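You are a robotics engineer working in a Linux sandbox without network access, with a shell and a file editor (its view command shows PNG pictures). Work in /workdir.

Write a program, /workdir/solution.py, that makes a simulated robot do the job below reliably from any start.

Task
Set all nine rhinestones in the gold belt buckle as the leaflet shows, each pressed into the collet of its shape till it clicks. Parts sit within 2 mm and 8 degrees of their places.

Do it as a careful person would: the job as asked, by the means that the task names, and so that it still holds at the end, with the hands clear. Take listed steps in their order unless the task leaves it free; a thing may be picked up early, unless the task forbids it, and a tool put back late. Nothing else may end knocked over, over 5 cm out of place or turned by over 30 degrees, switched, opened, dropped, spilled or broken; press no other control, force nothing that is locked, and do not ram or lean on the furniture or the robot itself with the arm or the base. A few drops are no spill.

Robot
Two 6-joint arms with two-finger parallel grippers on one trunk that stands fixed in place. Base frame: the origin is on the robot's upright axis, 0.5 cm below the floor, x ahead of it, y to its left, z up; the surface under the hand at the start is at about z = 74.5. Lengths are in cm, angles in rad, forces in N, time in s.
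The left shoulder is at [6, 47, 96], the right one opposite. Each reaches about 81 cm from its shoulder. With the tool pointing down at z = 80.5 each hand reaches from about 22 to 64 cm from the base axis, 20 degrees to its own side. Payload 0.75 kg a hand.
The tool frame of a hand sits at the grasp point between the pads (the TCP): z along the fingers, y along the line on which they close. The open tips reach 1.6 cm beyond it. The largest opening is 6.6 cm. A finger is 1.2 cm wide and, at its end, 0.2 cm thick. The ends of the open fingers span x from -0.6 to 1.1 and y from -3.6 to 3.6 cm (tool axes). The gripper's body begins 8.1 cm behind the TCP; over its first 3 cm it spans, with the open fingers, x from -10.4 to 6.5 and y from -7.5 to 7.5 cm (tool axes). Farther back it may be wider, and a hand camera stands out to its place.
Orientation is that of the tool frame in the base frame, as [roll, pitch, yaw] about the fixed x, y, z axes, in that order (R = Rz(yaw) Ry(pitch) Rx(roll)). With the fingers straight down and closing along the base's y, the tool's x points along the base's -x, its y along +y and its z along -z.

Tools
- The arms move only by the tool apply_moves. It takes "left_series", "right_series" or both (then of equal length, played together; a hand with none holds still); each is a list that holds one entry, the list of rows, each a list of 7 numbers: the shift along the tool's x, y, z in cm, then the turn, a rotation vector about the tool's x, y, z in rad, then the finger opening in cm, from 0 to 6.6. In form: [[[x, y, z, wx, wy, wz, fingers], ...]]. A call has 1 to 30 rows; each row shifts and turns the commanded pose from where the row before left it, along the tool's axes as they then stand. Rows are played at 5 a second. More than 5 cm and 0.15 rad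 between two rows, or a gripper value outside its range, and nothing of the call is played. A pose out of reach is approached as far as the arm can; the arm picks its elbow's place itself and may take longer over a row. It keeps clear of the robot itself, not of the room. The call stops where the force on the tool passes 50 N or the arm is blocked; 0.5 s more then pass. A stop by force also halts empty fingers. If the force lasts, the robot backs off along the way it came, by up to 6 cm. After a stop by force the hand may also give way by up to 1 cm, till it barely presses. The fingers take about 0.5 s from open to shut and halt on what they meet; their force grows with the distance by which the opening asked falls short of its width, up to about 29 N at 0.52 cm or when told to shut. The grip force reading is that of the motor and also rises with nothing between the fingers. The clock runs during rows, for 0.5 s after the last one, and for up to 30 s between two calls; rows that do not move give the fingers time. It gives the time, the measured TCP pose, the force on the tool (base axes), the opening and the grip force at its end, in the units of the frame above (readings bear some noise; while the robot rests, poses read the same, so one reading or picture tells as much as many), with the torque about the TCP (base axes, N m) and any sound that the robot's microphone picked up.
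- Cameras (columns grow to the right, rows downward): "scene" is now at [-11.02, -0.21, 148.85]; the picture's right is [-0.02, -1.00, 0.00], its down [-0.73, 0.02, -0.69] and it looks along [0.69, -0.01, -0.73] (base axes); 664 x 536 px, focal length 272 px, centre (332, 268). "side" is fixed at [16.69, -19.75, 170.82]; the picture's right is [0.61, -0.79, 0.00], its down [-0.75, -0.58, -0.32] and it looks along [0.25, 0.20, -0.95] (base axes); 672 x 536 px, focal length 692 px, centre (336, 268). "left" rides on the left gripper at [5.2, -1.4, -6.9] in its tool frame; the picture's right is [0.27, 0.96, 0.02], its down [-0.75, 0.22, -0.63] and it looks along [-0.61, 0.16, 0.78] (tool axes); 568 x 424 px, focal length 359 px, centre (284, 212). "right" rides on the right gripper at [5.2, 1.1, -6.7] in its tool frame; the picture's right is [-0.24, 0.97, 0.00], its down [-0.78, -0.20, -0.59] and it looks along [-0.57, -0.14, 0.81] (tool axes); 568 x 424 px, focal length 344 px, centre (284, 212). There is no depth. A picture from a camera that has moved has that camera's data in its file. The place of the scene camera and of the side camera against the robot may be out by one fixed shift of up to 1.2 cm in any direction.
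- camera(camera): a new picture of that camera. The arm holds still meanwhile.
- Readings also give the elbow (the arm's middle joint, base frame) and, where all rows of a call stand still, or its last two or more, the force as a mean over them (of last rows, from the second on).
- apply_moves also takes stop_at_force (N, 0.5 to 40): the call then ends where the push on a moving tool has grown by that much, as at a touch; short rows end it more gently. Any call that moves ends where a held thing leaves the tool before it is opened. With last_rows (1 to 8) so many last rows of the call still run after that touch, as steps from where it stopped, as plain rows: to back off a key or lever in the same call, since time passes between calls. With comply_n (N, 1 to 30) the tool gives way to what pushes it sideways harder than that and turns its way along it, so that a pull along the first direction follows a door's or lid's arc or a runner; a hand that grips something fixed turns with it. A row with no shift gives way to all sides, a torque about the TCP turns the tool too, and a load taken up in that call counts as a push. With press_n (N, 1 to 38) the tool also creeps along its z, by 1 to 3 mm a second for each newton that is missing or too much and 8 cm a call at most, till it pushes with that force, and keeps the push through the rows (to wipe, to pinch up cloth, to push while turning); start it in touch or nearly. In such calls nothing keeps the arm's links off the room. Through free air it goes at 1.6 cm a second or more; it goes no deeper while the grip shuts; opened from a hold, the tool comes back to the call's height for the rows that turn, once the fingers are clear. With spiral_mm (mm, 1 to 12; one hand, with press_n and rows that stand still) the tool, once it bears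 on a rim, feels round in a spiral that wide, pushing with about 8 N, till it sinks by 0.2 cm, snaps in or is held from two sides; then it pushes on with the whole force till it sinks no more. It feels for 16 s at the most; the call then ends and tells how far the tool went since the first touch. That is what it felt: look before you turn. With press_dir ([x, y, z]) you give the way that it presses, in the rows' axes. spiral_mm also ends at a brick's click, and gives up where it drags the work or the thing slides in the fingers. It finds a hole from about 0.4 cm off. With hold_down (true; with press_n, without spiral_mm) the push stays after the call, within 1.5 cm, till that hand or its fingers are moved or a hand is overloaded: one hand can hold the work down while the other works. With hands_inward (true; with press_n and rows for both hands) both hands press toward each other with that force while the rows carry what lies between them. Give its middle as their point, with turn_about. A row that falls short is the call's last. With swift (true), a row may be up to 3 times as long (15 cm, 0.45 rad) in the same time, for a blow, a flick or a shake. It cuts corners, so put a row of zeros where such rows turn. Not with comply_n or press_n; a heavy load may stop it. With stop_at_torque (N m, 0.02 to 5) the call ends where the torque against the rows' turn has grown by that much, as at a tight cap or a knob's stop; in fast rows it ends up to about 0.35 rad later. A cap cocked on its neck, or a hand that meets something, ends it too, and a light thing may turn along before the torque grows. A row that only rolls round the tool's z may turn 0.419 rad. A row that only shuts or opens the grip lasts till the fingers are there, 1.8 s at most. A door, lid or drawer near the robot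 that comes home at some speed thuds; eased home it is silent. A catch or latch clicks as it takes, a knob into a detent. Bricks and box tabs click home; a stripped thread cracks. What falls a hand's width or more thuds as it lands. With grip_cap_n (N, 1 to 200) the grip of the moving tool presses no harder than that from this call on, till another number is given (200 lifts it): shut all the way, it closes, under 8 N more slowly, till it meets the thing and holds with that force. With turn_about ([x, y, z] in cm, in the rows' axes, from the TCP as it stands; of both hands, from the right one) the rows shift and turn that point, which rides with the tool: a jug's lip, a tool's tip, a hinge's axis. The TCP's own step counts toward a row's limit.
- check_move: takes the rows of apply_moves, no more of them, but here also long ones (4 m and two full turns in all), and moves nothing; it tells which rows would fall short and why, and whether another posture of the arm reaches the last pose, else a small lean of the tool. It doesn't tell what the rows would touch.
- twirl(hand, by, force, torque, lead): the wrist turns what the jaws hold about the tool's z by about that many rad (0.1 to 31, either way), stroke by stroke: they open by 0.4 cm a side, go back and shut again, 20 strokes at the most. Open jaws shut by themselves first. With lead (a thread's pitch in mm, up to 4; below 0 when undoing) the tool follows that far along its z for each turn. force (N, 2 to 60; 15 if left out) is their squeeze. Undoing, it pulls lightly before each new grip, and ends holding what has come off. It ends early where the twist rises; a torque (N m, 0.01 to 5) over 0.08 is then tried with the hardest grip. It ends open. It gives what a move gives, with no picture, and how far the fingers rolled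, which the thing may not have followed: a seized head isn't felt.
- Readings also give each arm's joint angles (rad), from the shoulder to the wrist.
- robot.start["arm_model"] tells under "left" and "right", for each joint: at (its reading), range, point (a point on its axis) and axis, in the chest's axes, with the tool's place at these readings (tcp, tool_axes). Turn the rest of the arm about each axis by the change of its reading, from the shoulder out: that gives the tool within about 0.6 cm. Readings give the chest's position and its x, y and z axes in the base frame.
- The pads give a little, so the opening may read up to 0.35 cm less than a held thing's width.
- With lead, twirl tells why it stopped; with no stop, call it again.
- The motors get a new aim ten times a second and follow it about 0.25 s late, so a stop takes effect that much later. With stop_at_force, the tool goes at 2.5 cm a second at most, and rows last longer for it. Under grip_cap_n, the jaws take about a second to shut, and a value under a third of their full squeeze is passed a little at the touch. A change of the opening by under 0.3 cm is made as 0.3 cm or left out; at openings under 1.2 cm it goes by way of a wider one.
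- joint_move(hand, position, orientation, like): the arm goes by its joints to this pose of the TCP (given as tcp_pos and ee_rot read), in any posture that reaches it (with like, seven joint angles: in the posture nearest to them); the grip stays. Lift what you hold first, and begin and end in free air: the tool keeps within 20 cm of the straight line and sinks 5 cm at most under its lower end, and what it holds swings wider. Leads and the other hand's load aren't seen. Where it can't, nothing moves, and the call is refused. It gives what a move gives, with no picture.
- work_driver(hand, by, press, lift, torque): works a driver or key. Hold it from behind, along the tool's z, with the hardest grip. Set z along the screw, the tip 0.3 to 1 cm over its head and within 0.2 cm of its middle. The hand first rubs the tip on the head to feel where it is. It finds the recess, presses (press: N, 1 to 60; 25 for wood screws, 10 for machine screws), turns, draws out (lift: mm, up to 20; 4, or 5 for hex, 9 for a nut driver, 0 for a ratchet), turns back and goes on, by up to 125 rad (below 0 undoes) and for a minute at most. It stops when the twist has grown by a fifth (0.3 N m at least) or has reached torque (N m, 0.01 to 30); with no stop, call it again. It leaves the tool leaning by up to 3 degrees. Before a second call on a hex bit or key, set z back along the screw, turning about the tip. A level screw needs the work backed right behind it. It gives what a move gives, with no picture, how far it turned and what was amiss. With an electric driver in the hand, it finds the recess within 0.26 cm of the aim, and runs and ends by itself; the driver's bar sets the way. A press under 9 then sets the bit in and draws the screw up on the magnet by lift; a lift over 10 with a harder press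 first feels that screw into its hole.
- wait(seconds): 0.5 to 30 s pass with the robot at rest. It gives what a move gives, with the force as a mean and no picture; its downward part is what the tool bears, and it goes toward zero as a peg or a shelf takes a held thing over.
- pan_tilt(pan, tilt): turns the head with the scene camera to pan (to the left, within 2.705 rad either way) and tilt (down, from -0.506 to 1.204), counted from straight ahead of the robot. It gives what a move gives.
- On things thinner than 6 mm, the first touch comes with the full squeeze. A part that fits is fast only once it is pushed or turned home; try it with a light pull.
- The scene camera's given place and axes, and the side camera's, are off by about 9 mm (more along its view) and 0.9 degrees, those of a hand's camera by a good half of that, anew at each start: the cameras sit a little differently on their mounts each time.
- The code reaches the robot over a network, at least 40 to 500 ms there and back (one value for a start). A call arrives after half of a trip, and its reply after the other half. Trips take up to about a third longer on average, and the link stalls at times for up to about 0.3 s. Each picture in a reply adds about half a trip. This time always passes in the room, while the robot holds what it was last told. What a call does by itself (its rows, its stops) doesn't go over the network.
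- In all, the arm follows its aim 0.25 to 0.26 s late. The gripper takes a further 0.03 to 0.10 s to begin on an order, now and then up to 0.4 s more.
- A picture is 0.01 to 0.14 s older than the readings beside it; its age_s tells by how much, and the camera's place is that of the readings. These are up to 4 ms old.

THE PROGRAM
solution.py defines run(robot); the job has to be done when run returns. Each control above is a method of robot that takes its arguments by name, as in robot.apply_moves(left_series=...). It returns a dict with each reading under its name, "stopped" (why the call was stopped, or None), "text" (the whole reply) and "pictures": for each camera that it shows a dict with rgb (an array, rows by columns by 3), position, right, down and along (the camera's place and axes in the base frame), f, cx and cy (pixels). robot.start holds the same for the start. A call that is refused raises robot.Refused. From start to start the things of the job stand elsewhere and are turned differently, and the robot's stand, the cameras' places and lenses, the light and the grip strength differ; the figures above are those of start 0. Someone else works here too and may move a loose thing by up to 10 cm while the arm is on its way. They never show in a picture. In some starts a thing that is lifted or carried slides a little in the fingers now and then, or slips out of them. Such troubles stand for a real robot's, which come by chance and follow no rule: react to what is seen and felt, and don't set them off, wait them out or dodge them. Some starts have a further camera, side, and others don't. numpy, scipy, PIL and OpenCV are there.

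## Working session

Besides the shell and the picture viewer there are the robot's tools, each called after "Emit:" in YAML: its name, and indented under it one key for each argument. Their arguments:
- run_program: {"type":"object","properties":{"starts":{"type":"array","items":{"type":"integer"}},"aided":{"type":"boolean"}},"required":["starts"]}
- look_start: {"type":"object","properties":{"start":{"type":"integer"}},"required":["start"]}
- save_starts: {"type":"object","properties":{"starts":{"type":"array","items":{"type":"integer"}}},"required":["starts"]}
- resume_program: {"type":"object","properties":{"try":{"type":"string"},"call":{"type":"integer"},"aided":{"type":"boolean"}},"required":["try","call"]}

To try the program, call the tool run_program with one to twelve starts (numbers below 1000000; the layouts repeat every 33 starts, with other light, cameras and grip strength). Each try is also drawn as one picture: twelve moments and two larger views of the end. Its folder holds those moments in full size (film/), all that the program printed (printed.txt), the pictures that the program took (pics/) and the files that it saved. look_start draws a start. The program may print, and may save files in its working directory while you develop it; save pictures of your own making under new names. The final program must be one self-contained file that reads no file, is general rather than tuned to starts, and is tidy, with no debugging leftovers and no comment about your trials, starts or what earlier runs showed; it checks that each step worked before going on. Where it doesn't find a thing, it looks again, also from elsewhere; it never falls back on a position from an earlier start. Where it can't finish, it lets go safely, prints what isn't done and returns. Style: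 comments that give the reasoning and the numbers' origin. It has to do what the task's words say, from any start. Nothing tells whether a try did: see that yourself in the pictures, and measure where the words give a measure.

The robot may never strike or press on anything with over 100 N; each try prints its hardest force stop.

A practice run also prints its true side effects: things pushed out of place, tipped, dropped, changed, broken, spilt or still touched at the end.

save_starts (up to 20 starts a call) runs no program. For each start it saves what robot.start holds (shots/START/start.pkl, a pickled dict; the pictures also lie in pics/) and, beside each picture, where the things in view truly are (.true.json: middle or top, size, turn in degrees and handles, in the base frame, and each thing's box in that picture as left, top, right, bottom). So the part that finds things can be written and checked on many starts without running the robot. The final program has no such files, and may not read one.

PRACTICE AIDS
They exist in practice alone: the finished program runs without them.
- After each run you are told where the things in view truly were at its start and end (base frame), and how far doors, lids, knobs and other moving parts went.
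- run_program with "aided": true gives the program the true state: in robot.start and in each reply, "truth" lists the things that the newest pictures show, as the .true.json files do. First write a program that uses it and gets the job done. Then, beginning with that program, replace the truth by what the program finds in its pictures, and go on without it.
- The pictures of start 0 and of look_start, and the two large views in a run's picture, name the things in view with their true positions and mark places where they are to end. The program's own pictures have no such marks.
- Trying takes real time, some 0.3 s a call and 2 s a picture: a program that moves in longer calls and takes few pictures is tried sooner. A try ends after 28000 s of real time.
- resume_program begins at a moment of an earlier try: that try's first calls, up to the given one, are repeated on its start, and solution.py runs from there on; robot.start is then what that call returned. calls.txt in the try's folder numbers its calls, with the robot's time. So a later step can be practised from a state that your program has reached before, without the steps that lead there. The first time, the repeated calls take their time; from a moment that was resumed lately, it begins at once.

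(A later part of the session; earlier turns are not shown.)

Emit:
run_program:
  starts: [33,34,35,38,40,44,45,47,48,50,51,70]

```text
start 33: the program ran to its end; ended at 2049 s after 947 calls; force stops 1, the hardest at 53 N; side effects: drop bead tipped; drop bead was pushed out of place; picture: runs/025_start33/film.png
truly, at the start (base frame, cm): 
truly, at the end (base frame, cm): 
Setback: the round pink stone doesn't show from the side
Setback: the round pink stone doesn't show from the side
Setback: the round pink stone doesn't show from the side
Setback: the fingers didn't shut on the stone alone
Setback: the round pink stone isn't where it was
Setback: the round pink stone isn't under the fingers
Setback: the round pink stone doesn't show from the side
Setback: what looked like a round pink stone shows another shape
Setback: the round pink stone doesn't show from the side
Setback: the right arm stopped: stopped in row 3 (right hand): the force on the tool passed its limit at 53 N (the readings are from after the stop); the commanded pose is now the measured one
Setback: what looked like a round pink stone shows another shape
Setback: the round pink stone isn't where it was
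Setback: the round pink stone didn't click
Setback: the round pink stone didn't click

start 34: the program ran to its end; ended at 1057 s after 499 calls; force stops 0; side effects: none; picture: runs/025_start34/film.png
truly, at the start (base frame, cm): oblong red rhinestone middle [46.0, 16.5, 75.0], turned 156.0 degrees; square green rhinestone middle [58.9, -29.4, 73.9], turned -24.0 degrees; square green rhinestone middle [40.4, 20.8, 75.0], turned -154.0 degrees; pointed purple rhinestone middle [37.3, -17.6, 73.9], turned 156.0 degrees; pointed purple rhinestone middle [38.8, 26.4, 73.9], turned -118.0 degrees; round pink rhinestone middle [56.4, -7.0, 73.9], turned -19.0 degrees; round pink rhinestone middle [39.8, -28.2, 73.9], turned -134.0 degrees; round pink rhinestone middle [36.6, -1.1, 73.9], turned -110.0 degrees; round pink rhinestone middle [31.9, -21.5, 73.9], turned 98.0 degrees; gold belt buckle middle [46.6, 0.6, 75.9], turned -82.0 degrees; stone board middle [50.0, -18.6, 73.8], turned 57.0 degrees; stone board middle [40.3, 16.8, 73.8], turned -81.0 degrees; faceted pink bead middle [46.9, -37.8, 75.0], turned -90.0 degrees; gold spacer bead middle [51.7, -37.7, 74.7], turned -90.0 degrees; round cream bead middle [47.0, -42.7, 74.9], turned -90.0 degrees; red barrel bead middle [56.4, -37.7, 75.2], turned -90.0 degrees
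truly, at the end (base frame, cm): oblong red rhinestone middle [46.7, 0.6, 76.5], turned 98.0 degrees; square green rhinestone middle [47.2, -2.8, 76.5], turned 8.0 degrees; square green rhinestone middle [46.2, 4.0, 76.5], turned -173.0 degrees; pointed purple rhinestone middle [47.6, -5.8, 76.5], turned -82.0 degrees; pointed purple rhinestone middle [45.8, 7.0, 76.5], turned 98.0 degrees; round pink rhinestone middle [43.8, -1.8, 76.5], turned -17.0 degrees; round pink rhinestone middle [49.6, 3.0, 76.5], turned 127.0 degrees; round pink rhinestone middle [43.3, 2.1, 76.5], turned -115.0 degrees; round pink rhinestone middle [50.1, -0.9, 76.5], turned -113.0 degrees; round cream bead middle [47.0, -42.7, 74.9], turned -90.0 degrees; faceted pink bead middle [46.9, -37.8, 75.0], turned -90.0 degrees; gold spacer bead middle [51.7, -42.7, 74.7], turned -90.0 degrees; gold spacer bead middle [51.7, -37.7, 74.7], turned -90.0 degrees; bead board middle [51.7, -40.2, 73.8], turned -90.0 degrees; bare gold stem middle [52.2, -57.2, 82.6], turned -82.0 degrees; faceted blue bead middle [56.4, -42.6, 75.0], turned -90.0 degrees

start 35: the program ran to its end; ended at 1340 s after 570 calls; force stops 0; side effects: none; picture: runs/025_start35/film.png
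truly, at the start (base frame, cm): oblong red rhinestone middle [33.7, 21.4, 74.9], turned 145.0 degrees; square green rhinestone middle [34.8, 7.7, 73.9], turned -116.0 degrees; square green rhinestone middle [50.9, -15.7, 73.9], turned -164.0 degrees; pointed purple rhinestone middle [33.6, -2.9, 73.9], turned 86.0 degrees; pointed purple rhinestone middle [29.6, 12.1, 73.9], turned 128.0 degrees; round pink rhinestone middle [27.3, 2.2, 73.9], turned 28.0 degrees; round pink rhinestone middle [53.1, -3.2, 73.9], turned -72.0 degrees; round pink rhinestone middle [38.1, -21.5, 74.9], turned 85.0 degrees; round pink rhinestone middle [24.1, -3.3, 73.9], turned -168.0 degrees; stone board middle [30.3, -20.3, 73.8], turned -127.0 degrees; gold belt buckle middle [43.3, 0.2, 76.1], turned -102.0 degrees; stone board middle [40.3, 17.3, 73.8], turned -108.0 degrees; faceted pink bead middle [31.9, -36.3, 75.0], turned -72.0 degrees; gold spacer bead middle [36.5, -34.9, 74.7], turned -72.0 degrees; red barrel bead middle [41.1, -33.4, 75.2], turned -72.0 degrees; bead board middle [37.3, -37.2, 73.8], turned -72.0 degrees
truly, at the end (base frame, cm): oblong red rhinestone middle [43.3, 0.3, 76.6], turned 78.0 degrees; square green rhinestone middle [44.0, 3.8, 76.6], turned -102.0 degrees; square green rhinestone middle [42.5, -3.3, 76.6], turned 168.0 degrees; pointed purple rhinestone middle [44.7, 6.9, 76.6], turned 78.0 degrees; pointed purple rhinestone middle [41.8, -6.3, 76.6], turned -102.0 degrees; round pink rhinestone middle [40.5, 3.0, 76.6], turned -162.0 degrees; round pink rhinestone middle [39.6, -1.0, 76.6], turned -102.0 degrees; round pink rhinestone middle [46.1, -2.4, 76.6], turned -162.0 degrees; round pink rhinestone middle [46.9, 1.6, 76.6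], turned -71.0 degrees; round cream bead middle [33.5, -41.1, 74.9], turned -72.0 degrees; bare gold stem middle [29.0, -56.1, 82.8], turned -102.0 degrees; faceted pink bead middle [31.9, -36.3, 75.0], turned -72.0 degrees; gold spacer bead middle [38.1, -39.6, 74.7], turned -72.0 degrees; gold spacer bead middle [36.5, -34.9, 74.7], turned -72.0 degrees; bead board middle [37.3, -37.2, 73.8], turned -72.0 degrees; faceted blue bead middle [42.6, -38.2, 75.0], turned -72.0 degrees
Setback: the round pink stone doesn't show from the side

start 38: the program ran to its end; ended at 1168 s after 533 calls; force stops 0; side effects: none; picture: runs/025_start38/film.png
truly, at the start (base frame, cm): oblong red rhinestone middle [50.1, 12.1, 75.0], turned 120.0 degrees; square green rhinestone middle [49.6, -26.3, 75.0], turned 160.0 degrees; square green rhinestone middle [27.4, -8.4, 74.1], turned -66.0 degrees; pointed purple rhinestone middle [33.4, -31.5, 74.1], turned -27.0 degrees; pointed purple rhinestone middle [28.5, 9.5, 74.1], turned -95.0 degrees; round pink rhinestone middle [53.7, 20.1, 74.1], turned 150.0 degrees; round pink rhinestone middle [53.3, -34.6, 74.1], turned -56.0 degrees; round pink rhinestone middle [52.0, -38.5, 74.1], turned -46.0 degrees; round pink rhinestone middle [48.0, -36.3, 74.1], turned -154.0 degrees; stone board middle [50.0, -23.5, 73.9], turned -95.0 degrees; red barrel bead middle [40.7, -45.2, 75.3], turned -33.0 degrees; faceted blue bead middle [44.8, -47.8, 75.1], turned -33.0 degrees; stone board middle [41.8, 10.4, 73.9], turned -88.0 degrees; gold spacer bead middle [38.2, -49.1, 74.8], turned -33.0 degrees; gold belt buckle middle [45.6, -6.8, 76.1], turned -85.0 degrees; bead board middle [40.2, -50.4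, 73.9], turned -33.0 degrees
truly, at the end (base frame, cm): oblong red rhinestone middle [45.6, -6.7, 76.7], turned 94.0 degrees; square green rhinestone middle [45.3, -3.3, 76.7], turned -176.0 degrees; square green rhinestone middle [45.8, -10.2, 76.7], turned 94.0 degrees; pointed purple rhinestone middle [46.0, -13.2, 76.7], turned -87.0 degrees; pointed purple rhinestone middle [45.1, -0.3, 76.7], turned 94.0 degrees; round pink rhinestone middle [42.3, -5.0, 76.7], turned 66.0 degrees; round pink rhinestone middle [42.5, -8.9, 76.7], turned -176.0 degrees; round pink rhinestone middle [48.6, -4.5, 76.7], turned -28.0 degrees; round pink rhinestone middle [48.9, -8.5, 76.7], turned -117.0 degrees; red barrel bead middle [40.7, -45.2, 75.3], turned -33.0 degrees; gold spacer bead middle [38.2, -49.1, 74.8], turned -33.0 degrees; faceted pink bead middle [35.6, -53.1, 75.1], turned -33.0 degrees; bead board middle [40.2, -50.4, 73.9], turned -33.0 degrees; faceted blue bead middle [44.8, -47.8, 75.1], turned -33.0 degrees; gold spacer bead middle [42.3, -51.8, 74.8], turned -33.0 degrees; round cream bead middle [39.8, -55.7, 75.0], turned -33.0 degrees

start 40: the program ran to its end; ended at 1357 s after 589 calls; force stops 0; side effects: none; picture: runs/025_start40/film.png
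truly, at the start (base frame, cm): oblong red rhinestone middle [47.2, 38.5, 74.4], turned -120.0 degrees; square green rhinestone middle [35.7, 0.1, 74.4], turned 59.0 degrees; square green rhinestone middle [47.3, -7.3, 75.3], turned -62.0 degrees; pointed purple rhinestone middle [52.9, -14.5, 74.4], turned -113.0 degrees; pointed purple rhinestone middle [40.8, -6.7, 75.3], turned -85.0 degrees; round pink rhinestone middle [27.2, 13.9, 74.4], turned 25.0 degrees; round pink rhinestone middle [44.4, 27.4, 74.4], turned 3.0 degrees; round pink rhinestone middle [30.0, 23.2, 75.3], turned -159.0 degrees; round pink rhinestone middle [33.5, -17.8, 74.4], turned 114.0 degrees; stone board middle [46.7, -8.0, 74.2], turned 100.0 degrees; stone board middle [33.5, 27.4, 74.2], turned 106.0 degrees; gold belt buckle middle [43.7, 11.4, 76.5], turned -79.0 degrees; red barrel bead middle [44.8, -27.4, 75.8], turned -51.0 degrees; gold spacer bead middle [40.9, -30.5, 75.2], turned -51.0 degrees; faceted pink bead middle [37.1, -33.7, 75.6], turned -51.0 degrees; bead board middle [42.6, -32.5, 74.3], turned -51.0 degrees
truly, at the end (base frame, cm): oblong red rhinestone middle [43.8, 11.4, 77.0], turned 101.0 degrees; square green rhinestone middle [43.1, 14.8, 77.0], turned 9.0 degrees; square green rhinestone middle [44.4, 7.9, 77.0], turned 10.0 degrees; pointed purple rhinestone middle [42.6, 17.8, 77.0], turned 100.0 degrees; pointed purple rhinestone middle [45.0, 4.9, 77.0], turned -79.0 degrees; round pink rhinestone middle [46.6, 13.9, 77.0], turned -140.0 degrees; round pink rhinestone middle [40.2, 12.8, 77.0], turned 9.0 degrees; round pink rhinestone middle [40.9, 8.8, 77.0], turned 98.0 degrees; round pink rhinestone middle [47.3, 10.0, 77.0], turned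 -81.0 degrees; faceted pink bead middle [37.1, -33.7, 75.6], turned -51.0 degrees; round cream bead middle [40.3, -37.7, 75.4], turned -51.0 degrees; gold spacer bead middle [40.9, -30.5, 75.2], turned -51.0 degrees; gold spacer bead middle [44.2, -34.5, 75.2], turned -51.0 degrees; stone board middle [33.5, 27.4, 74.2], turned 106.0 degrees; bead board middle [42.6, -32.5, 74.3], turned -51.0 degrees; bare gold stem middle [52.6, -45.9, 82.2], turned -79.0 degrees
Setback: the pointed purple stone doesn't show from the side
Setback: the pointed purple stone isn't where it was

start 44: the program ran to its end; ended at 1213 s after 495 calls; force stops 0; side effects: none; picture: runs/025_start44/film.png
truly, at the start (base frame, cm): oblong red rhinestone middle [27.3, -9.2, 74.8], turned 176.0 degrees; square green rhinestone middle [41.4, -27.8, 75.7], turned 168.0 degrees; square green rhinestone middle [32.2, -12.8, 74.8], turned 73.0 degrees; pointed purple rhinestone middle [29.6, -17.9, 74.8], turned -177.0 degrees; pointed purple rhinestone middle [26.4, 1.3, 74.8], turned 141.0 degrees; round pink rhinestone middle [26.8, -4.2, 74.8], turned -70.0 degrees; round pink rhinestone middle [33.8, -16.7, 74.8], turned 135.0 degrees; round pink rhinestone middle [51.5, -27.0, 74.8], turned 105.0 degrees; round pink rhinestone middle [44.6, -20.0, 74.8], turned 100.0 degrees; gold belt buckle middle [42.6, -8.1, 76.9], turned -84.0 degrees; stone board middle [38.8, 10.6, 74.7], turned -84.0 degrees; stone board middle [41.6, -29.5, 74.7], turned -82.0 degrees; faceted pink bead middle [43.2, -49.6, 76.0], turned -113.0 degrees; gold spacer bead middle [47.8, -51.6, 75.6], turned -113.0 degrees; round cream bead middle [41.2, -54.4, 75.9], turned -113.0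 degrees; red barrel bead middle [52.4, -53.5, 76.2], turned -113.0 degrees
truly, at the end (base frame, cm): oblong red rhinestone middle [42.6, -8.1, 77.5], turned 96.0 degrees; square green rhinestone middle [43.0, -11.6, 77.5], turned -174.0 degrees; square green rhinestone middle [42.2, -4.6, 77.5], turned -84.0 degrees; pointed purple rhinestone middle [41.9, -1.5, 77.5], turned -84.0 degrees; pointed purple rhinestone middle [43.3, -14.7, 77.5], turned 95.0 degrees; round pink rhinestone middle [39.6, -10.4, 77.5], turned 157.0 degrees; round pink rhinestone middle [45.7, -5.7, 77.5], turned 156.0 degrees; round pink rhinestone middle [46.1, -9.7, 77.5], turned -84.0 degrees; round pink rhinestone middle [39.2, -6.4, 77.5], turned -174.0 degrees; pink crystal stud middle [43.6, 49.2, 76.5], turned -139.0 degrees; faceted pink bead middle [43.2, -49.6, 76.0], turned -113.0 degrees; cream pearl stud middle [46.7, 45.6, 76.4], turned -139.0 degrees; round cream bead middle [41.2, -54.4, 75.9], turned -113.0 degrees; stone board middle [41.6, -29.5, 74.7], turned -82.0 degrees; gold spacer bead middle [47.8, -51.6, 75.6], turned -113.0 degrees; pearl board middle [47.1, 52.2, 75.1], turned -139.0 degrees

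start 45: the program ran to its end; ended at 1141 s after 518 calls; force stops 0; side effects: none; picture: runs/025_start45/film.png
truly, at the start (base frame, cm): oblong red rhinestone middle [40.2, -0.2, 75.7], turned 103.0 degrees; square green rhinestone middle [26.4, -11.9, 74.8], turned 119.0 degrees; square green rhinestone middle [29.2, -7.1, 74.8], turned -30.0 degrees; pointed purple rhinestone middle [52.5, -18.0, 74.8], turned 124.0 degrees; pointed purple rhinestone middle [35.7, 6.3, 75.7], turned 112.0 degrees; round pink rhinestone middle [27.7, 1.2, 74.8], turned 120.0 degrees; round pink rhinestone middle [48.3, -31.0, 74.8], turned -42.0 degrees; round pink rhinestone middle [23.5, -42.1, 74.8], turned 99.0 degrees; round pink rhinestone middle [29.0, -24.8, 74.8], turned 112.0 degrees; stone board middle [36.1, -34.4, 74.6], turned -93.0 degrees; faceted pink bead middle [32.9, -48.8, 75.9], turned -140.0 degrees; gold belt buckle middle [41.1, -17.4, 76.9], turned -101.0 degrees; gold spacer bead middle [36.1, -52.6, 75.6], turned -140.0 degrees; red barrel bead middle [39.3, -56.4, 76.1], turned -140.0 degrees; stone board middle [40.9, 2.7, 74.6], turned -92.0 degrees; round cream bead middle [28.9, -52.1, 75.8], turned -140.0 degrees
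truly, at the end (base frame, cm): oblong red rhinestone middle [41.1, -17.4, 77.5], turned 79.0 degrees; square green rhinestone middle [40.4, -20.9, 77.5], turned 80.0 degrees; square green rhinestone middle [41.7, -13.8, 77.5], turned 79.0 degrees; pointed purple rhinestone middle [42.3, -10.8, 77.5], turned 79.0 degrees; pointed purple rhinestone middle [39.8, -24.0, 77.5], turned 80.0 degrees; round pink rhinestone middle [37.4, -18.8, 77.5], turned -71.0 degrees; round pink rhinestone middle [44.7, -16.0, 77.5], turned -9.0 degrees; round pink rhinestone middle [43.9, -20.0, 77.5], turned -101.0 degrees; round pink rhinestone middle [38.2, -14.8, 77.5], turned -160.0 degrees; faceted pink bead middle [32.9, -48.8, 75.9], turned -140.0 degrees; round cream bead middle [28.9, -52.1, 75.8], turned -140.0 degrees; gold spacer bead middle [36.1, -52.6, 75.6], turned -140.0 degrees; stone board middle [36.1, -34.4, 74.6], turned -93.0 degrees; gold spacer bead middle [32.1, -55.9, 75.6], turned -140.0 degrees; bead board middle [34.1, -54.3, 74.6], turned -140.0 degrees; red barrel bead middle [39.3, -56.4, 76.1], turned -140.0 degrees
Setback: the round pink stone doesn't show from the side

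start 47: the program ran to its end; ended at 1361 s after 547 calls; force stops 0; side effects: none; picture: runs/025_start47/film.png
truly, at the start (base frame, cm): oblong red rhinestone middle [51.6, 22.7, 75.1], turned 12.0 degrees; square green rhinestone middle [52.1, -27.6, 74.2], turned 26.0 degrees; square green rhinestone middle [39.9, 4.8, 74.2], turned 176.0 degrees; pointed purple rhinestone middle [60.3, -5.3, 74.2], turned -99.0 degrees; pointed purple rhinestone middle [40.2, 19.0, 75.1], turned -167.0 degrees; round pink rhinestone middle [37.3, 0.7, 74.2], turned 57.0 degrees; round pink rhinestone middle [42.2, 10.3, 74.2], turned -164.0 degrees; round pink rhinestone middle [29.3, 0.3, 74.2], turned 104.0 degrees; round pink rhinestone middle [39.4, -22.5, 74.2], turned 135.0 degrees; stone board middle [50.4, -13.6, 74.1], turned -139.0 degrees; gold belt buckle middle [50.9, 5.8, 76.2], turned -93.0 degrees; stone board middle [45.3, 24.7, 74.1], turned -65.0 degrees; faceted pink bead middle [42.6, -36.2, 75.3], turned -78.0 degrees; gold spacer bead middle [47.3, -35.2, 75.0], turned -78.0 degrees; red barrel bead middle [52.0, -34.3, 75.6], turned -78.0 degrees; bead board middle [47.8, -37.7, 74.1], turned -78.0 degrees
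truly, at the end (base frame, cm): oblong red rhinestone middle [50.9, 5.8, 76.8], turned -92.0 degrees; square green rhinestone middle [50.7, 2.4, 76.8], turned 178.0 degrees; square green rhinestone middle [51.0, 9.3, 76.8], turned -2.0 degrees; pointed purple rhinestone middle [51.1, 12.2, 76.8], turned -93.0 degrees; pointed purple rhinestone middle [50.6, -0.6, 76.8], turned 88.0 degrees; round pink rhinestone middle [47.6, 4.0, 76.8], turned 27.0 degrees; round pink rhinestone middle [47.8, 7.9, 76.8], turned 179.0 degrees; round pink rhinestone middle [54.1, 7.6, 76.8], turned -124.0 degrees; round pink rhinestone middle [54.0, 3.7, 76.8], turned -65.0 degrees; round cream bead middle [43.6, -41.1, 75.2], turned -78.0 degrees; faceted pink bead middle [42.6, -36.2, 75.3], turned -78.0 degrees; bare gold stem middle [46.2, -52.1, 82.8], turned -93.0 degrees; gold spacer bead middle [48.3, -40.2, 75.0], turned -78.0 degrees; gold spacer bead middle [47.3, -35.2, 75.0], turned -78.0 degrees; bead board middle [47.8, -37.7, 74.1], turned -78.0 degrees; red barrel bead middle [52.0, -34.3, 75.6], turned -78.0 degrees

start 48: the program ran to its end; ended at 1161 s after 486 calls; force stops 0; side effects: none; picture: runs/025_start48/film.png
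truly, at the start (base frame, cm): oblong red rhinestone middle [35.6, -3.1, 75.3], turned -35.0 degrees; square green rhinestone middle [30.0, -22.6, 75.3], turned 152.0 degrees; square green rhinestone middle [34.1, 12.0, 75.3], turned 162.0 degrees; pointed purple rhinestone middle [37.0, -20.1, 75.3], turned 39.0 degrees; pointed purple rhinestone middle [33.2, -9.0, 75.3], turned -7.0 degrees; round pink rhinestone middle [68.5, 16.2, 75.3], turned 12.0 degrees; round pink rhinestone middle [51.8, 1.9, 75.3], turned 10.0 degrees; round pink rhinestone middle [42.9, -22.4, 75.3], turned -161.0 degrees; round pink rhinestone middle [55.5, -27.1, 75.3], turned 88.0 degrees; stone board middle [46.8, 8.9, 75.3], turned -88.0 degrees; gold belt buckle middle [49.5, -10.0, 77.6], turned -88.0 degrees; stone board middle [49.6, -33.7, 75.3], turned -103.0 degrees; leaflet middle [69.4, -14.0, 87.1], turned -85.0 degrees; faceted pink bead middle [49.1, -47.8, 76.5], turned -134.0 degrees; round cream bead middle [45.5, -51.5, 76.4], turned -134.0 degrees; gold spacer bead middle [52.7, -51.2, 76.2], turned -134.0 degrees
truly, at the end (base frame, cm): oblong red rhinestone middle [49.6, -9.9, 78.2], turned 92.0 degrees; square green rhinestone middle [49.7, -13.6, 78.2], turned 2.0 degrees; square green rhinestone middle [49.4, -6.2, 78.2], turned 92.0 degrees; pointed purple rhinestone middle [49.8, -16.8, 78.2], turned -87.0 degrees; pointed purple rhinestone middle [49.3, -3.1, 78.2], turned -88.0 degrees; round pink rhinestone middle [52.9, -7.7, 78.2], turned -28.0 degrees; round pink rhinestone middle [46.3, -12.2, 78.2], turned 1.0 degrees; round pink rhinestone middle [46.1, -8.0, 78.2], turned -59.0 degrees; round pink rhinestone middle [53.0, -11.9, 78.2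], turned 30.0 degrees; round cream bead middle [45.5, -51.5, 76.4], turned -134.0 degrees; faceted pink bead middle [49.1, -47.8, 76.5], turned -134.0 degrees; stone board middle [49.6, -33.7, 75.3], turned -103.0 degrees; gold spacer bead middle [49.1, -55.0, 76.2], turned -134.0 degrees; gold spacer bead middle [52.7, -51.2, 76.2], turned -134.0 degrees; bead board middle [50.9, -53.1, 75.2], turned -134.0 degrees; cream pearl stud middle [55.5, 51.1, 77.0], turned -85.0 degrees
Setback: there is no view of the place

start 50: the program ran to its end; ended at 1091 s after 476 calls; force stops 0; side effects: none; picture: runs/025_start50/film.png
truly, at the start (base frame, cm): oblong red rhinestone middle [33.3, 3.5, 75.4], turned -26.0 degrees; square green rhinestone middle [35.2, -26.0, 75.4], turned -29.0 degrees; square green rhinestone middle [58.2, 10.4, 75.4], turned -162.0 degrees; pointed purple rhinestone middle [33.0, -1.8, 75.4], turned 130.0 degrees; pointed purple rhinestone middle [29.3, 15.6, 75.4], turned 29.0 degrees; round pink rhinestone middle [57.7, 20.9, 75.4], turned 33.0 degrees; round pink rhinestone middle [40.4, -22.7, 76.4], turned -15.0 degrees; round pink rhinestone middle [53.3, -21.7, 75.4], turned -125.0 degrees; round pink rhinestone middle [39.1, -2.1, 75.4], turned -169.0 degrees; stone board middle [40.3, -18.3, 75.3], turned -88.0 degrees; stone board middle [45.4, 19.8, 75.3], turned -83.0 degrees; gold belt buckle middle [49.7, 1.2, 77.6], turned -83.0 degrees; faceted pink bead middle [43.6, -37.7, 76.6], turned -76.0 degrees; gold spacer bead middle [48.4, -36.5, 76.3], turned -76.0 degrees; red barrel bead middle [53.2, -35.2, 76.8], turned -76.0 degrees; bead board middle [49.1, -39.0, 75.3], turned -76.0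 degrees
truly, at the end (base frame, cm): oblong red rhinestone middle [49.8, 1.2, 78.2], turned 97.0 degrees; square green rhinestone middle [50.3, -2.4, 78.2], turned -83.0 degrees; square green rhinestone middle [49.3, 4.8, 78.2], turned -174.0 degrees; pointed purple rhinestone middle [48.9, 8.0, 78.2], turned 98.0 degrees; pointed purple rhinestone middle [50.7, -5.5, 78.2], turned -83.0 degrees; round pink rhinestone middle [46.7, -1.3, 78.2], turned 5.0 degrees; round pink rhinestone middle [52.8, 3.7, 78.2], turned -115.0 degrees; round pink rhinestone middle [53.4, -0.4, 78.2], turned -23.0 degrees; round pink rhinestone middle [46.2, 2.8, 78.2], turned -140.0 degrees; faceted pink bead middle [43.6, -37.7, 76.6], turned -76.0 degrees; round cream bead middle [44.9, -42.7, 76.5], turned -76.0 degrees; gold spacer bead middle [49.7, -41.5, 76.3], turned -76.0 degrees; bead board middle [49.1, -39.0, 75.3], turned -76.0 degrees; red barrel bead middle [53.2, -35.2, 76.8], turned -76.0 degrees; faceted blue bead middle [54.5, -40.2, 76.6], turned -76.0 degrees; bare gold stem middle [54.8, -56.7, 83.4], turned -83.0 degrees
Setback: the oblong red stone isn't where it was

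start 51: the program ran to its end; ended at 1129 s after 510 calls; force stops 0; side effects: none; picture: runs/025_start51/film.png
truly, at the start (base frame, cm): oblong red rhinestone middle [45.7, 19.0, 74.3], turned 171.0 degrees; square green rhinestone middle [46.0, -32.4, 74.3], turned 45.0 degrees; square green rhinestone middle [53.5, -20.0, 74.3], turned -168.0 degrees; pointed purple rhinestone middle [40.1, -20.3, 75.3], turned 80.0 degrees; pointed purple rhinestone middle [27.8, -5.4, 74.3], turned -25.0 degrees; round pink rhinestone middle [35.7, 21.1, 74.3], turned -138.0 degrees; round pink rhinestone middle [27.9, 6.8, 74.3], turned 15.0 degrees; round pink rhinestone middle [37.0, -1.2, 74.3], turned -145.0 degrees; round pink rhinestone middle [38.6, -5.5, 74.3], turned 159.0 degrees; stone board middle [38.7, -24.1, 74.2], turned -89.0 degrees; stone board middle [44.7, 10.4, 74.2], turned 91.0 degrees; gold belt buckle middle [48.4, -4.7, 76.4], turned -87.0 degrees; faceted pink bead middle [50.3, -46.2, 75.4], turned -114.0 degrees; round cream bead middle [48.3, -50.6, 75.3], turned -114.0 degrees; leaflet middle [71.1, 0.9, 86.1], turned -105.0 degrees; bead board middle [53.5, -50.3, 74.2], turned -114.0 degrees
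truly, at the end (base frame, cm): oblong red rhinestone middle [48.4, -4.7, 76.9], turned 93.0 degrees; square green rhinestone middle [48.2, -1.2, 76.9], turned 93.0 degrees; square green rhinestone middle [48.6, -8.1, 76.9], turned -176.0 degrees; pointed purple rhinestone middle [48.8, -11.1, 76.9], turned 93.0 degrees; pointed purple rhinestone middle [48.1, 1.8, 76.9], turned 94.0 degrees; round pink rhinestone middle [51.5, -2.5, 76.9], turned 93.0 degrees; round pink rhinestone middle [51.7, -6.4, 76.9], turned -117.0 degrees; round pink rhinestone middle [45.1, -2.9, 76.9], turned -148.0 degrees; round pink rhinestone middle [45.4, -6.8, 76.9], turned -178.0 degrees; round cream bead middle [48.3, -50.6, 75.3], turned -114.0 degrees; faceted pink bead middle [50.3, -46.2, 75.4], turned -114.0 degrees; stone board middle [38.7, -24.1, 74.2], turned -89.0 degrees; gold spacer bead middle [52.5, -52.5, 75.0], turned -114.0 degrees; gold spacer bead middle [54.5, -48.1, 75.0], turned -114.0 degrees; bare gold stem middle [49.5, -62.7, 82.5], turned -87.0 degrees; bead board middle [53.5, -50.3, 74.2], turned -114.0 degrees
Setback: there is no view of the place
Setback: the square green stone isn't where it was

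start 70: the program ran to its end; ended at 1145 s after 495 calls; force stops 0; side effects: none; picture: runs/025_start70/film.png
truly, at the start (base frame, cm): oblong red rhinestone middle [36.8, 22.7, 74.5], turned -144.0 degrees; square green rhinestone middle [47.3, -17.2, 75.5], turned -1.0 degrees; square green rhinestone middle [40.3, 9.4, 74.5], turned -8.0 degrees; pointed purple rhinestone middle [54.1, -3.6, 74.5], turned -66.0 degrees; pointed purple rhinestone middle [32.3, 14.4, 74.5], turned 105.0 degrees; round pink rhinestone middle [59.2, 5.1, 74.5], turned 35.0 degrees; round pink rhinestone middle [46.1, 23.7, 75.5], turned -130.0 degrees; round pink rhinestone middle [55.9, 27.7, 75.5], turned 81.0 degrees; round pink rhinestone middle [54.9, -23.7, 74.5], turned -127.0 degrees; stone board middle [47.6, -13.3, 74.4], turned -98.0 degrees; gold belt buckle middle [49.7, 7.3, 76.6], turned -89.0 degrees; red barrel bead middle [43.9, -26.4, 76.0], turned -42.0 degrees; stone board middle [49.6, 25.6, 74.4], turned -78.0 degrees; gold spacer bead middle [40.6, -30.1, 75.4], turned -42.0 degrees; faceted blue bead middle [47.7, -29.9, 75.7], turned -42.0 degrees; faceted pink bead middle [37.2, -33.8, 75.7], turned -42.0 degrees
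truly, at the end (base frame, cm): oblong red rhinestone middle [49.8, 7.3, 77.2], turned 91.0 degrees; square green rhinestone middle [49.9, 3.9, 77.2], turned 91.0 degrees; square green rhinestone middle [49.7, 10.8, 77.2], turned -179.0 degrees; pointed purple rhinestone middle [49.9, 0.9, 77.2], turned -88.0 degrees; pointed purple rhinestone middle [49.6, 13.8, 77.2], turned -87.0 degrees; round pink rhinestone middle [46.5, 9.2, 77.2], turned 2.0 degrees; round pink rhinestone middle [46.6, 5.3, 77.2], turned 179.0 degrees; round pink rhinestone middle [52.9, 9.4, 77.2], turned -58.0 degrees; round pink rhinestone middle [53.0, 5.5, 77.2], turned -29.0 degrees; faceted pink bead middle [37.2, -33.8, 75.7], turned -42.0 degrees; round cream bead middle [41.0, -37.3, 75.6], turned -42.0 degrees; gold spacer bead middle [40.6, -30.1, 75.4], turned -42.0 degrees; bare gold stem middle [48.8, -50.7, 83.4], turned -89.0 degrees; gold spacer bead middle [44.4, -33.6, 75.4], turned -42.0 degrees; bead board middle [42.5, -31.8, 74.4], turned -42.0 degrees; red barrel bead middle [43.9, -26.4, 76.0], turned -42.0 degrees
Setback: the pointed purple stone doesn't show from the side
Setback: a finger met something beside the stone
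```

```bash
cd /workdir && ls && cat build.sh && wc -l src/*.py && cat runs/025_start33/printed.txt && ls runs/025_start33 | head
```

```text
build.sh
dev
pics
runs
shots
solution.py
src
start0
#!/bin/bash
# build.sh [final|extra.py]
cd /workdir
if [ "$1" = final ]; then cat src/*.py | grep -v '#DEV$' > solution.py; else cat src/*.py dev/hooks.py $1 > solution.py; fi
python3 -c "compile(open('solution.py').read(),'solution.py','exec')" && wc -l solution.py
   11 src/00_head.py
  113 src/10_geometry.py
  108 src/20_shapes.py
   81 src/30_picture.py
  149 src/40_buckle.py
  134 src/50_stonefit.py
  281 src/60_arm.py
  311 src/70_bench.py
  534 src/80_job.py
 1722 total
Setback: the round pink stone doesn't show from the side
Setback: the round pink stone doesn't show from the side
Setback: the round pink stone doesn't show from the side
Setback: the fingers didn't shut on the stone alone
Setback: the round pink stone isn't where it was
Setback: the round pink stone isn't under the fingers
Setback: the round pink stone doesn't show from the side
Setback: what looked like a round pink stone shows another shape
Setback: the round pink stone doesn't show from the side
Setback: the right arm stopped: stopped in row 3 (right hand): the force on the tool passed its limit at 53 N (the readings are from after the stop); the commanded pose is now the measured one
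Setback: what looked like a round pink stone shows another shape
Setback: the round pink stone isn't where it was
Setback: the round pink stone didn't click
Setback: the round pink stone didn't click
calls.txt
film
film.png
pics
printed.txt
solution.py
```

```bash
cd /workdir && cat src/00_head.py src/10_geometry.py src/20_shapes.py src/30_picture.py
```

```text
"""Sets nine rhinestones in a belt buckle, in the leaflet's order.

The arms are soft and their readings are off by far more than a collet's 1 mm of
play. So each hand first views the buckle from several postures, which shows the
errors of its joints and its camera. After that, every stone goes through the same
loop: look how it lies, then press it home if it lies in its collet, else put it
into one, else lay it where it can be gripped better. A slip, a missed grip or a
stone that someone moved only means one more round of that loop. A stone counts as
set when its click was heard and a later picture shows it in its collet.
"""

import itertools

import cv2
import numpy as np
from scipy.ndimage import map_coordinates
from scipy.optimize import least_squares, minimize
from scipy.spatial import ConvexHull
from scipy.spatial.distance import pdist
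from scipy.spatial.transform import Rotation

# ---------------------------------------------------------------------------
# Poses are 4 x 4 matrices; lengths are in cm, angles in rad.
# ---------------------------------------------------------------------------


def shift(x=0.0, y=0.0, z=0.0):
    pose = np.eye(4)
    pose[:3, 3] = x, y, z
    return pose


def about(axis, angle):
    """A turn about the axis 0, 1 or 2."""
    i, j = (axis + 1) % 3, (axis + 2) % 3
    pose = np.eye(4)
    pose[i, i] = pose[j, j] = np.cos(angle)
    pose[j, i] = np.sin(angle)
    pose[i, j] = -pose[j, i]
    return pose


def as_pose(vector):
    """Six numbers, a shift and a rotation vector, as a pose."""
    pose = shift(*vector[:3])
    pose[:3, :3] = cv2.Rodrigues(np.array(vector[3:], float))[0]
    return pose


def as_vector(pose):
    return np.r_[pose[:3, 3], Rotation.from_matrix(pose[:3, :3]).as_rotvec()]


def inverse(pose):
    back = np.eye(4)
    back[:3, :3] = pose[:3, :3].T
    back[:3, 3] = -pose[:3, 3] @ pose[:3, :3]
    return back


def carry(pose, points):
    return np.asarray(points, float) @ pose[:3, :3].T + pose[:3, 3]


def unit(vectors):
    return vectors / np.maximum(np.linalg.norm(vectors, axis=-1, keepdims=True), 1e-9)


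def at_height(points, z):
    points = np.asarray(points, float)
    return np.concatenate([points, np.full(points.shape[:-1] + (1,), z)], axis=-1)


def tilt_of(pose):
    return np.arccos(np.clip(pose[2, 2], -1, 1))


def yaw_of(pose):
    return np.arctan2(pose[1, 0], pose[0, 0])


def apart(a, b):
    """The level distance between two points."""
    return np.hypot(a[0] - b[0], a[1] - b[1])


def pointing(heading, lean, roll=0.0):
    """The tool's turn with its x (the camera's side) toward heading and the fingers
    pointing down, toward that side by lean. The line on which they close slopes by roll."""
    return about(2, heading) @ about(0, np.pi + roll) @ about(1, lean)


# ---------------------------------------------------------------------------
# The arm's links, as robot.start["arm_model"] gives them. The six joints are
# counted the right arm's way round for both arms.
# ---------------------------------------------------------------------------

SHOULDER = {"left": np.array([6.0, 47.0, 96.0]), "right": np.array([6.0, -47.0, 96.0])}
UPPER_ARM, FOREARM, HAND = 30.58, 30.0, 20.0
CRANK = 0.1957  # the elbow sits this far round from the upper arm's own line


def forward(side, q):
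    upper = about(2, q[0]) @ about(1, q[1] + CRANK)
    elbow = SHOULDER[side] + UPPER_ARM * upper[:3, 2]
    wrist = shift(*elbow) @ about(2, q[0]) @ about(1, q[1] + q[2]) @ shift(z=FOREARM)
    return wrist @ about(2, q[3]) @ about(1, q[4]) @ about(2, q[5]) @ shift(z=HAND)


def joints_for(side, tool):
    """The elbow-up, wrist-down joint angles for a tool pose; None if too far."""
    wrist = tool[:3, 3] - HAND * tool[:3, 2] - SHOULDER[side]
    span = np.linalg.norm(wrist)
    cosine = (span ** 2 - UPPER_ARM ** 2 - FOREARM ** 2) / (2 * UPPER_ARM * FOREARM)
    if abs(cosine) > 1:
        return None
    bend = np.arccos(cosine)
    waist = np.arctan2(wrist[1], wrist[0])
    upper = np.arccos(wrist[2] / span) - np.arctan2(FOREARM * np.sin(bend), UPPER_ARM + FOREARM * cosine)
    m = (about(2, waist) @ about(1, upper + bend)).T @ tool
    return np.array([waist, upper - CRANK, bend + CRANK, np.arctan2(m[1, 2], m[0, 2]),
                     tilt_of(m), np.arctan2(m[2, 1], -m[2, 0])])


# ---------------------------------------------------------------------------
# Shapes, measured with the hand cameras for a buckle 16.25 cm long. Buckle,
# block and stones share one scale, which the program measures anew.
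# The buckle's x runs along it; its origin is the middle of its face.
# ---------------------------------------------------------------------------

BUCKLE = np.array([8.12, 4.91])  # half axes
BLOCK = np.array([9.75, 6.45])  # half sides of the block that cradles it
BOARD = 1.1  # the height of the boards on which some stones lie
FACE_HEIGHT = 2.7  # of the buckle's face over the table
WALL, FLARE, WALL_WIDTH = 0.383, 0.06, 0.198  # a collet's wall
GIRDLE, STONE_HEIGHT = 0.79, 1.2  # a stone's sides are upright as far as the girdle
PROUD = 0.2  # how far over its seat a stone rests in its collet till it is pressed
MIDDLE = np.array([0.0, 0.0, 0.55])  # of a stone, from the middle of its flat back


def octagon(a, b, corner):
    half = np.array([[a, b - corner], [a - corner, b], [corner - a, b], [-a, b - corner]])
    return np.r_[half, -half]


def navette(width, flank, tip):
    half = np.array([[width, 0], flank, tip, [-tip[0], tip[1]], [-flank[0], flank[1]]])
    return np.r_[half, -half]


def circle(count):
    angles = (np.arange(count) + 0.5) * 2 * np.pi / count
    return np.c_[np.cos(angles), np.sin(angles)]


def mirrored(x, y):
    return sorted(set(itertools.product((x, -x), (y, -y))))


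class Kind:
    """One cut of stone and its collets.

    colour: hue, its tolerance and the least saturation of a pixel;
    saturation: the range of a whole stone's upper quartile, which parts red from pink;
    turns: in how many ways it fits its collet;
    faces: the sides to grip it by: each one's direction (degrees), its cost, and by
    how many degrees the fingers may be askew to it before the stone squirts out."""

    def __init__(self, name, colour, saturation, foot, collet, places, turns, faces):
        self.name, self.colour, self.saturation = name, colour, saturation
        # The hues from the stone's own up to 28 degrees short of the gold's: their middle and tolerance.
        low, high = (colour[0] - colour[1], 375) if colour[0] > 180 else (71, colour[0] + colour[1])
        self.tinge = (low + high) / 2, (high - low) / 2
        self.foot, self.collet, self.places = foot, collet, places
        self.turns, self.round = np.arange(turns) * 2 * np.pi / turns, turns > 4
        self.faces = [(np.radians(angle), cost, np.radians(askew)) for angle, cost, askew in faces]
        self.area = ConvexHull(foot).volume
        self.corners = np.r_[at_height(foot, 0.0), at_height(foot, GIRDLE),
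                             at_height(0.8 * foot, 1.02), at_height(0.5 * foot, STONE_HEIGHT)]
        self.hull, self.span = ConvexHull(self.corners), pdist(self.corners).max()


# In the leaflet's order. A pointed stone's ends are only 3 mm wide: a poor grip.
KINDS = [
    Kind("oblong red", (355, 14, 0.36), (0.64, 1.1), octagon(1.04, 1.51, 0.47),
         octagon(1.084, 1.561, 0.502), mirrored(0, 0), 2, [(0, 0, 25), (90, 0, 20)]),
    Kind("square green", (145, 45, 0.22), (0.4, 1.1), octagon(0.85, 0.85, 0.19),
         octagon(0.894, 0.894, 0.213), mirrored(3.519, 0), 4, [(0, 0, 40)]),
    Kind("pointed purple", (270, 28, 0.28), (0.42, 1.1), navette(0.66, [0.49, 0.765], [0.135, 1.275]),
         navette(0.702, [0.539, 0.775], [0.174, 1.32]), mirrored(6.5625, 0), 2,
         [(-12.3, 0, 35), (12.3, 0, 35), (90, 2, 8)]),
    Kind("round pink", (335, 24, 0.22), (0.36, 0.68), 0.707 * circle(12),
         0.752 * circle(12), mirrored(1.997, 3.233), 12, [(0, 0, 90)]),
]


def wall_cuts():
    """Cuts through the collets' walls, about every 0.3 cm. Gives each cut's four
    corners (inner foot, inner top, outer top, outer foot) and the wall's direction."""
    cuts, directions = [], []
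    for kind in KINDS:
        for place, (a, b) in itertools.product(kind.places, zip(kind.collet, np.roll(kind.collet, -1, 0))):
            along = unit(b - a)
            outward = np.outer([0, FLARE, WALL_WIDTH, WALL_WIDTH], [along[1], -along[0]])
            count = max(1, int(np.linalg.norm(b - a) / 0.3))
            for point in np.linspace(a, b, count + 2)[1:-1]:
                cuts.append(np.c_[point + place + outward, [0, WALL, WALL, 0]])
                directions.append([*along, 0])
    return np.array(cuts), np.array(directions)


CUTS, CUT_DIRECTIONS = wall_cuts()
BEAD, RIM = (at_height((BUCKLE - inward) * circle(120), 0.0) for inward in (0.29, 0))  # the edges of the buckle's bead

# The hand, in the tool's axes, as the other hand's camera shows it. A finger is a
# wedge between two rectangles; their y counts from half the opening.
FINGER_END = np.array([[-0.17, 0.0, 1.6], [0.78, 0.14, 1.6]])
FINGER_ROOT = np.array([[-2.38, 0.62, -4.5], [2.05, 2.81, -4.5]])
FINGER = np.array([low + (high - low) * [u, v, 0] for low, high in np.linspace(FINGER_END, FINGER_ROOT, 25)
                   for u, v in itertools.product((0, 0.5, 1), repeat=2)])
TIP = np.array([0.3, 0.0, 1.6])
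BODY = np.array([*itertools.product((-2.5, 2.5), np.linspace(-7.5, 7.5, 7), (-7.6,)),  # the rail
                 *itertools.product((-10.5, -8, -5.5), (-2.3, 0, 2.3), (-9.6,)),  # the rear bracket
                 *itertools.product((-12, -9), (-2.3, 2.3), (-12.5, -15)),
                 *itertools.product((4, 6.6), (-2.8, 0, 2.8), (-6.3, -9.3)),  # the camera
                 *itertools.product((-6.5, 6.5), (-4.5, 4.5), (-14, -18, -22))])  # the wrist


def finger(opening, sign):
    return (FINGER + [0, opening / 2, 0]) * [1, sign, 1]


# ---------------------------------------------------------------------------
# Pictures
# ---------------------------------------------------------------------------


def sample(image, pixels, order=1):
    """The image's values at pixels (..., 2); zero outside it."""
    return map_coordinates(image, [pixels[..., 1], pixels[..., 0]], order=order)


def tamed(misses, usual):
    """Misses for a least-squares fit in which the pull of one beyond the usual size fades."""
    return usual * np.sign(misses) * np.sqrt(np.log1p((misses / usual) ** 2))


def disc(radius):
    return cv2.getStructuringElement(cv2.MORPH_ELLIPSE, (2 * radius + 1, 2 * radius + 1))


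def colour_cast(rgb):
    """A camera's gain per colour, from the near-grey pixels (table, block, paper)."""
    pixels = rgb[::3, ::3].reshape(-1, 3).astype(np.float32)
    top = pixels.max(1)
    grey = pixels[(pixels.min(1) > 0.7 * top) & (top > 50) & (top < 245)]
    if len(grey) < 100:
        return np.ones(3, np.float32)
    return np.median(grey / grey.mean(1, keepdims=True), axis=0)


class Picture:
    """A white-balanced picture and the pose of its camera (right, down, along)."""

    def __init__(self, data, cast):
        self.rgb = cv2.GaussianBlur(np.asarray(data["rgb"], np.float32) / cast, (0, 0), 0.6)
        self.hue, self.saturation, self.value = cv2.split(cv2.cvtColor(self.rgb, cv2.COLOR_RGB2HSV))
        self.f = data["f"]
        self.centre = np.array([data["cx"], data["cy"]]) - 0.5  # a pixel's middle is its index
        self.pose = shift(*data["position"])
        axes = np.array([data["right"], data["down"], data["along"]]).T
        self.pose[:3, :3] = Rotation.from_matrix(axes).as_matrix()
        self.hidden = np.zeros(self.hue.shape, np.uint8)  # where known things show, such as fingers

    def project(self, points):
        local = carry(inverse(self.pose), points)
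        return local[..., :2] / np.maximum(local[..., 2:], 0.2) * self.f + self.centre

    def hide(self, corners):
        self.hide_patch(self.project(corners).round().astype(np.int32))

    def hide_patch(self, pixels):
        """Marks the hull of some pixels, and three pixels round it, as not to be used."""
        hull = cv2.convexHull(pixels)
        cv2.polylines(cv2.fillConvexPoly(self.hidden, hull, 1), [hull], True, 1, 6)

    def rays(self, pixels):
        return unit(at_height((pixels - self.centre) / self.f, 1.0) @ self.pose[:3, :3].T)

    def on_level(self, pixels, z):
        """Where the rays through pixels meet the level z (far away if they don't)."""
        rays = self.rays(pixels)
        return self.pose[:3, 3] + rays * (z - self.pose[2, 3]) / np.minimum(rays[..., 2:], -1e-3)

    def pixels_per_cm(self, point):
        return self.f / max(carry(inverse(self.pose), point)[2], 0.2)

    def plan(self, image, frame, half, step):
        """The image laid out on the x-y plane of frame, rows along its y."""
        x, y = np.meshgrid(*(np.arange(-round(h / step), round(h / step) + 1) * step for h in half))
        pixels = self.project(carry(frame, at_height(np.dstack([x, y]), 0.0)))
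        return cv2.remap(image.astype(np.float32), pixels.astype(np.float32), None, cv2.INTER_LINEAR)

    def coloured(self, hue, within, saturation, levels=14):
        """The pixels of a colour. With under 14 grey levels of it, a dark pixel's hue may be only grain."""
        off = np.abs((self.hue - hue + 180) % 360 - 180)
        strong = (self.saturation > saturation) & (self.saturation * self.value > levels)
        return ((off < within) & strong).astype(np.uint8)

    def gold(self):
        return self.coloured(43, 17, 0.45)
```

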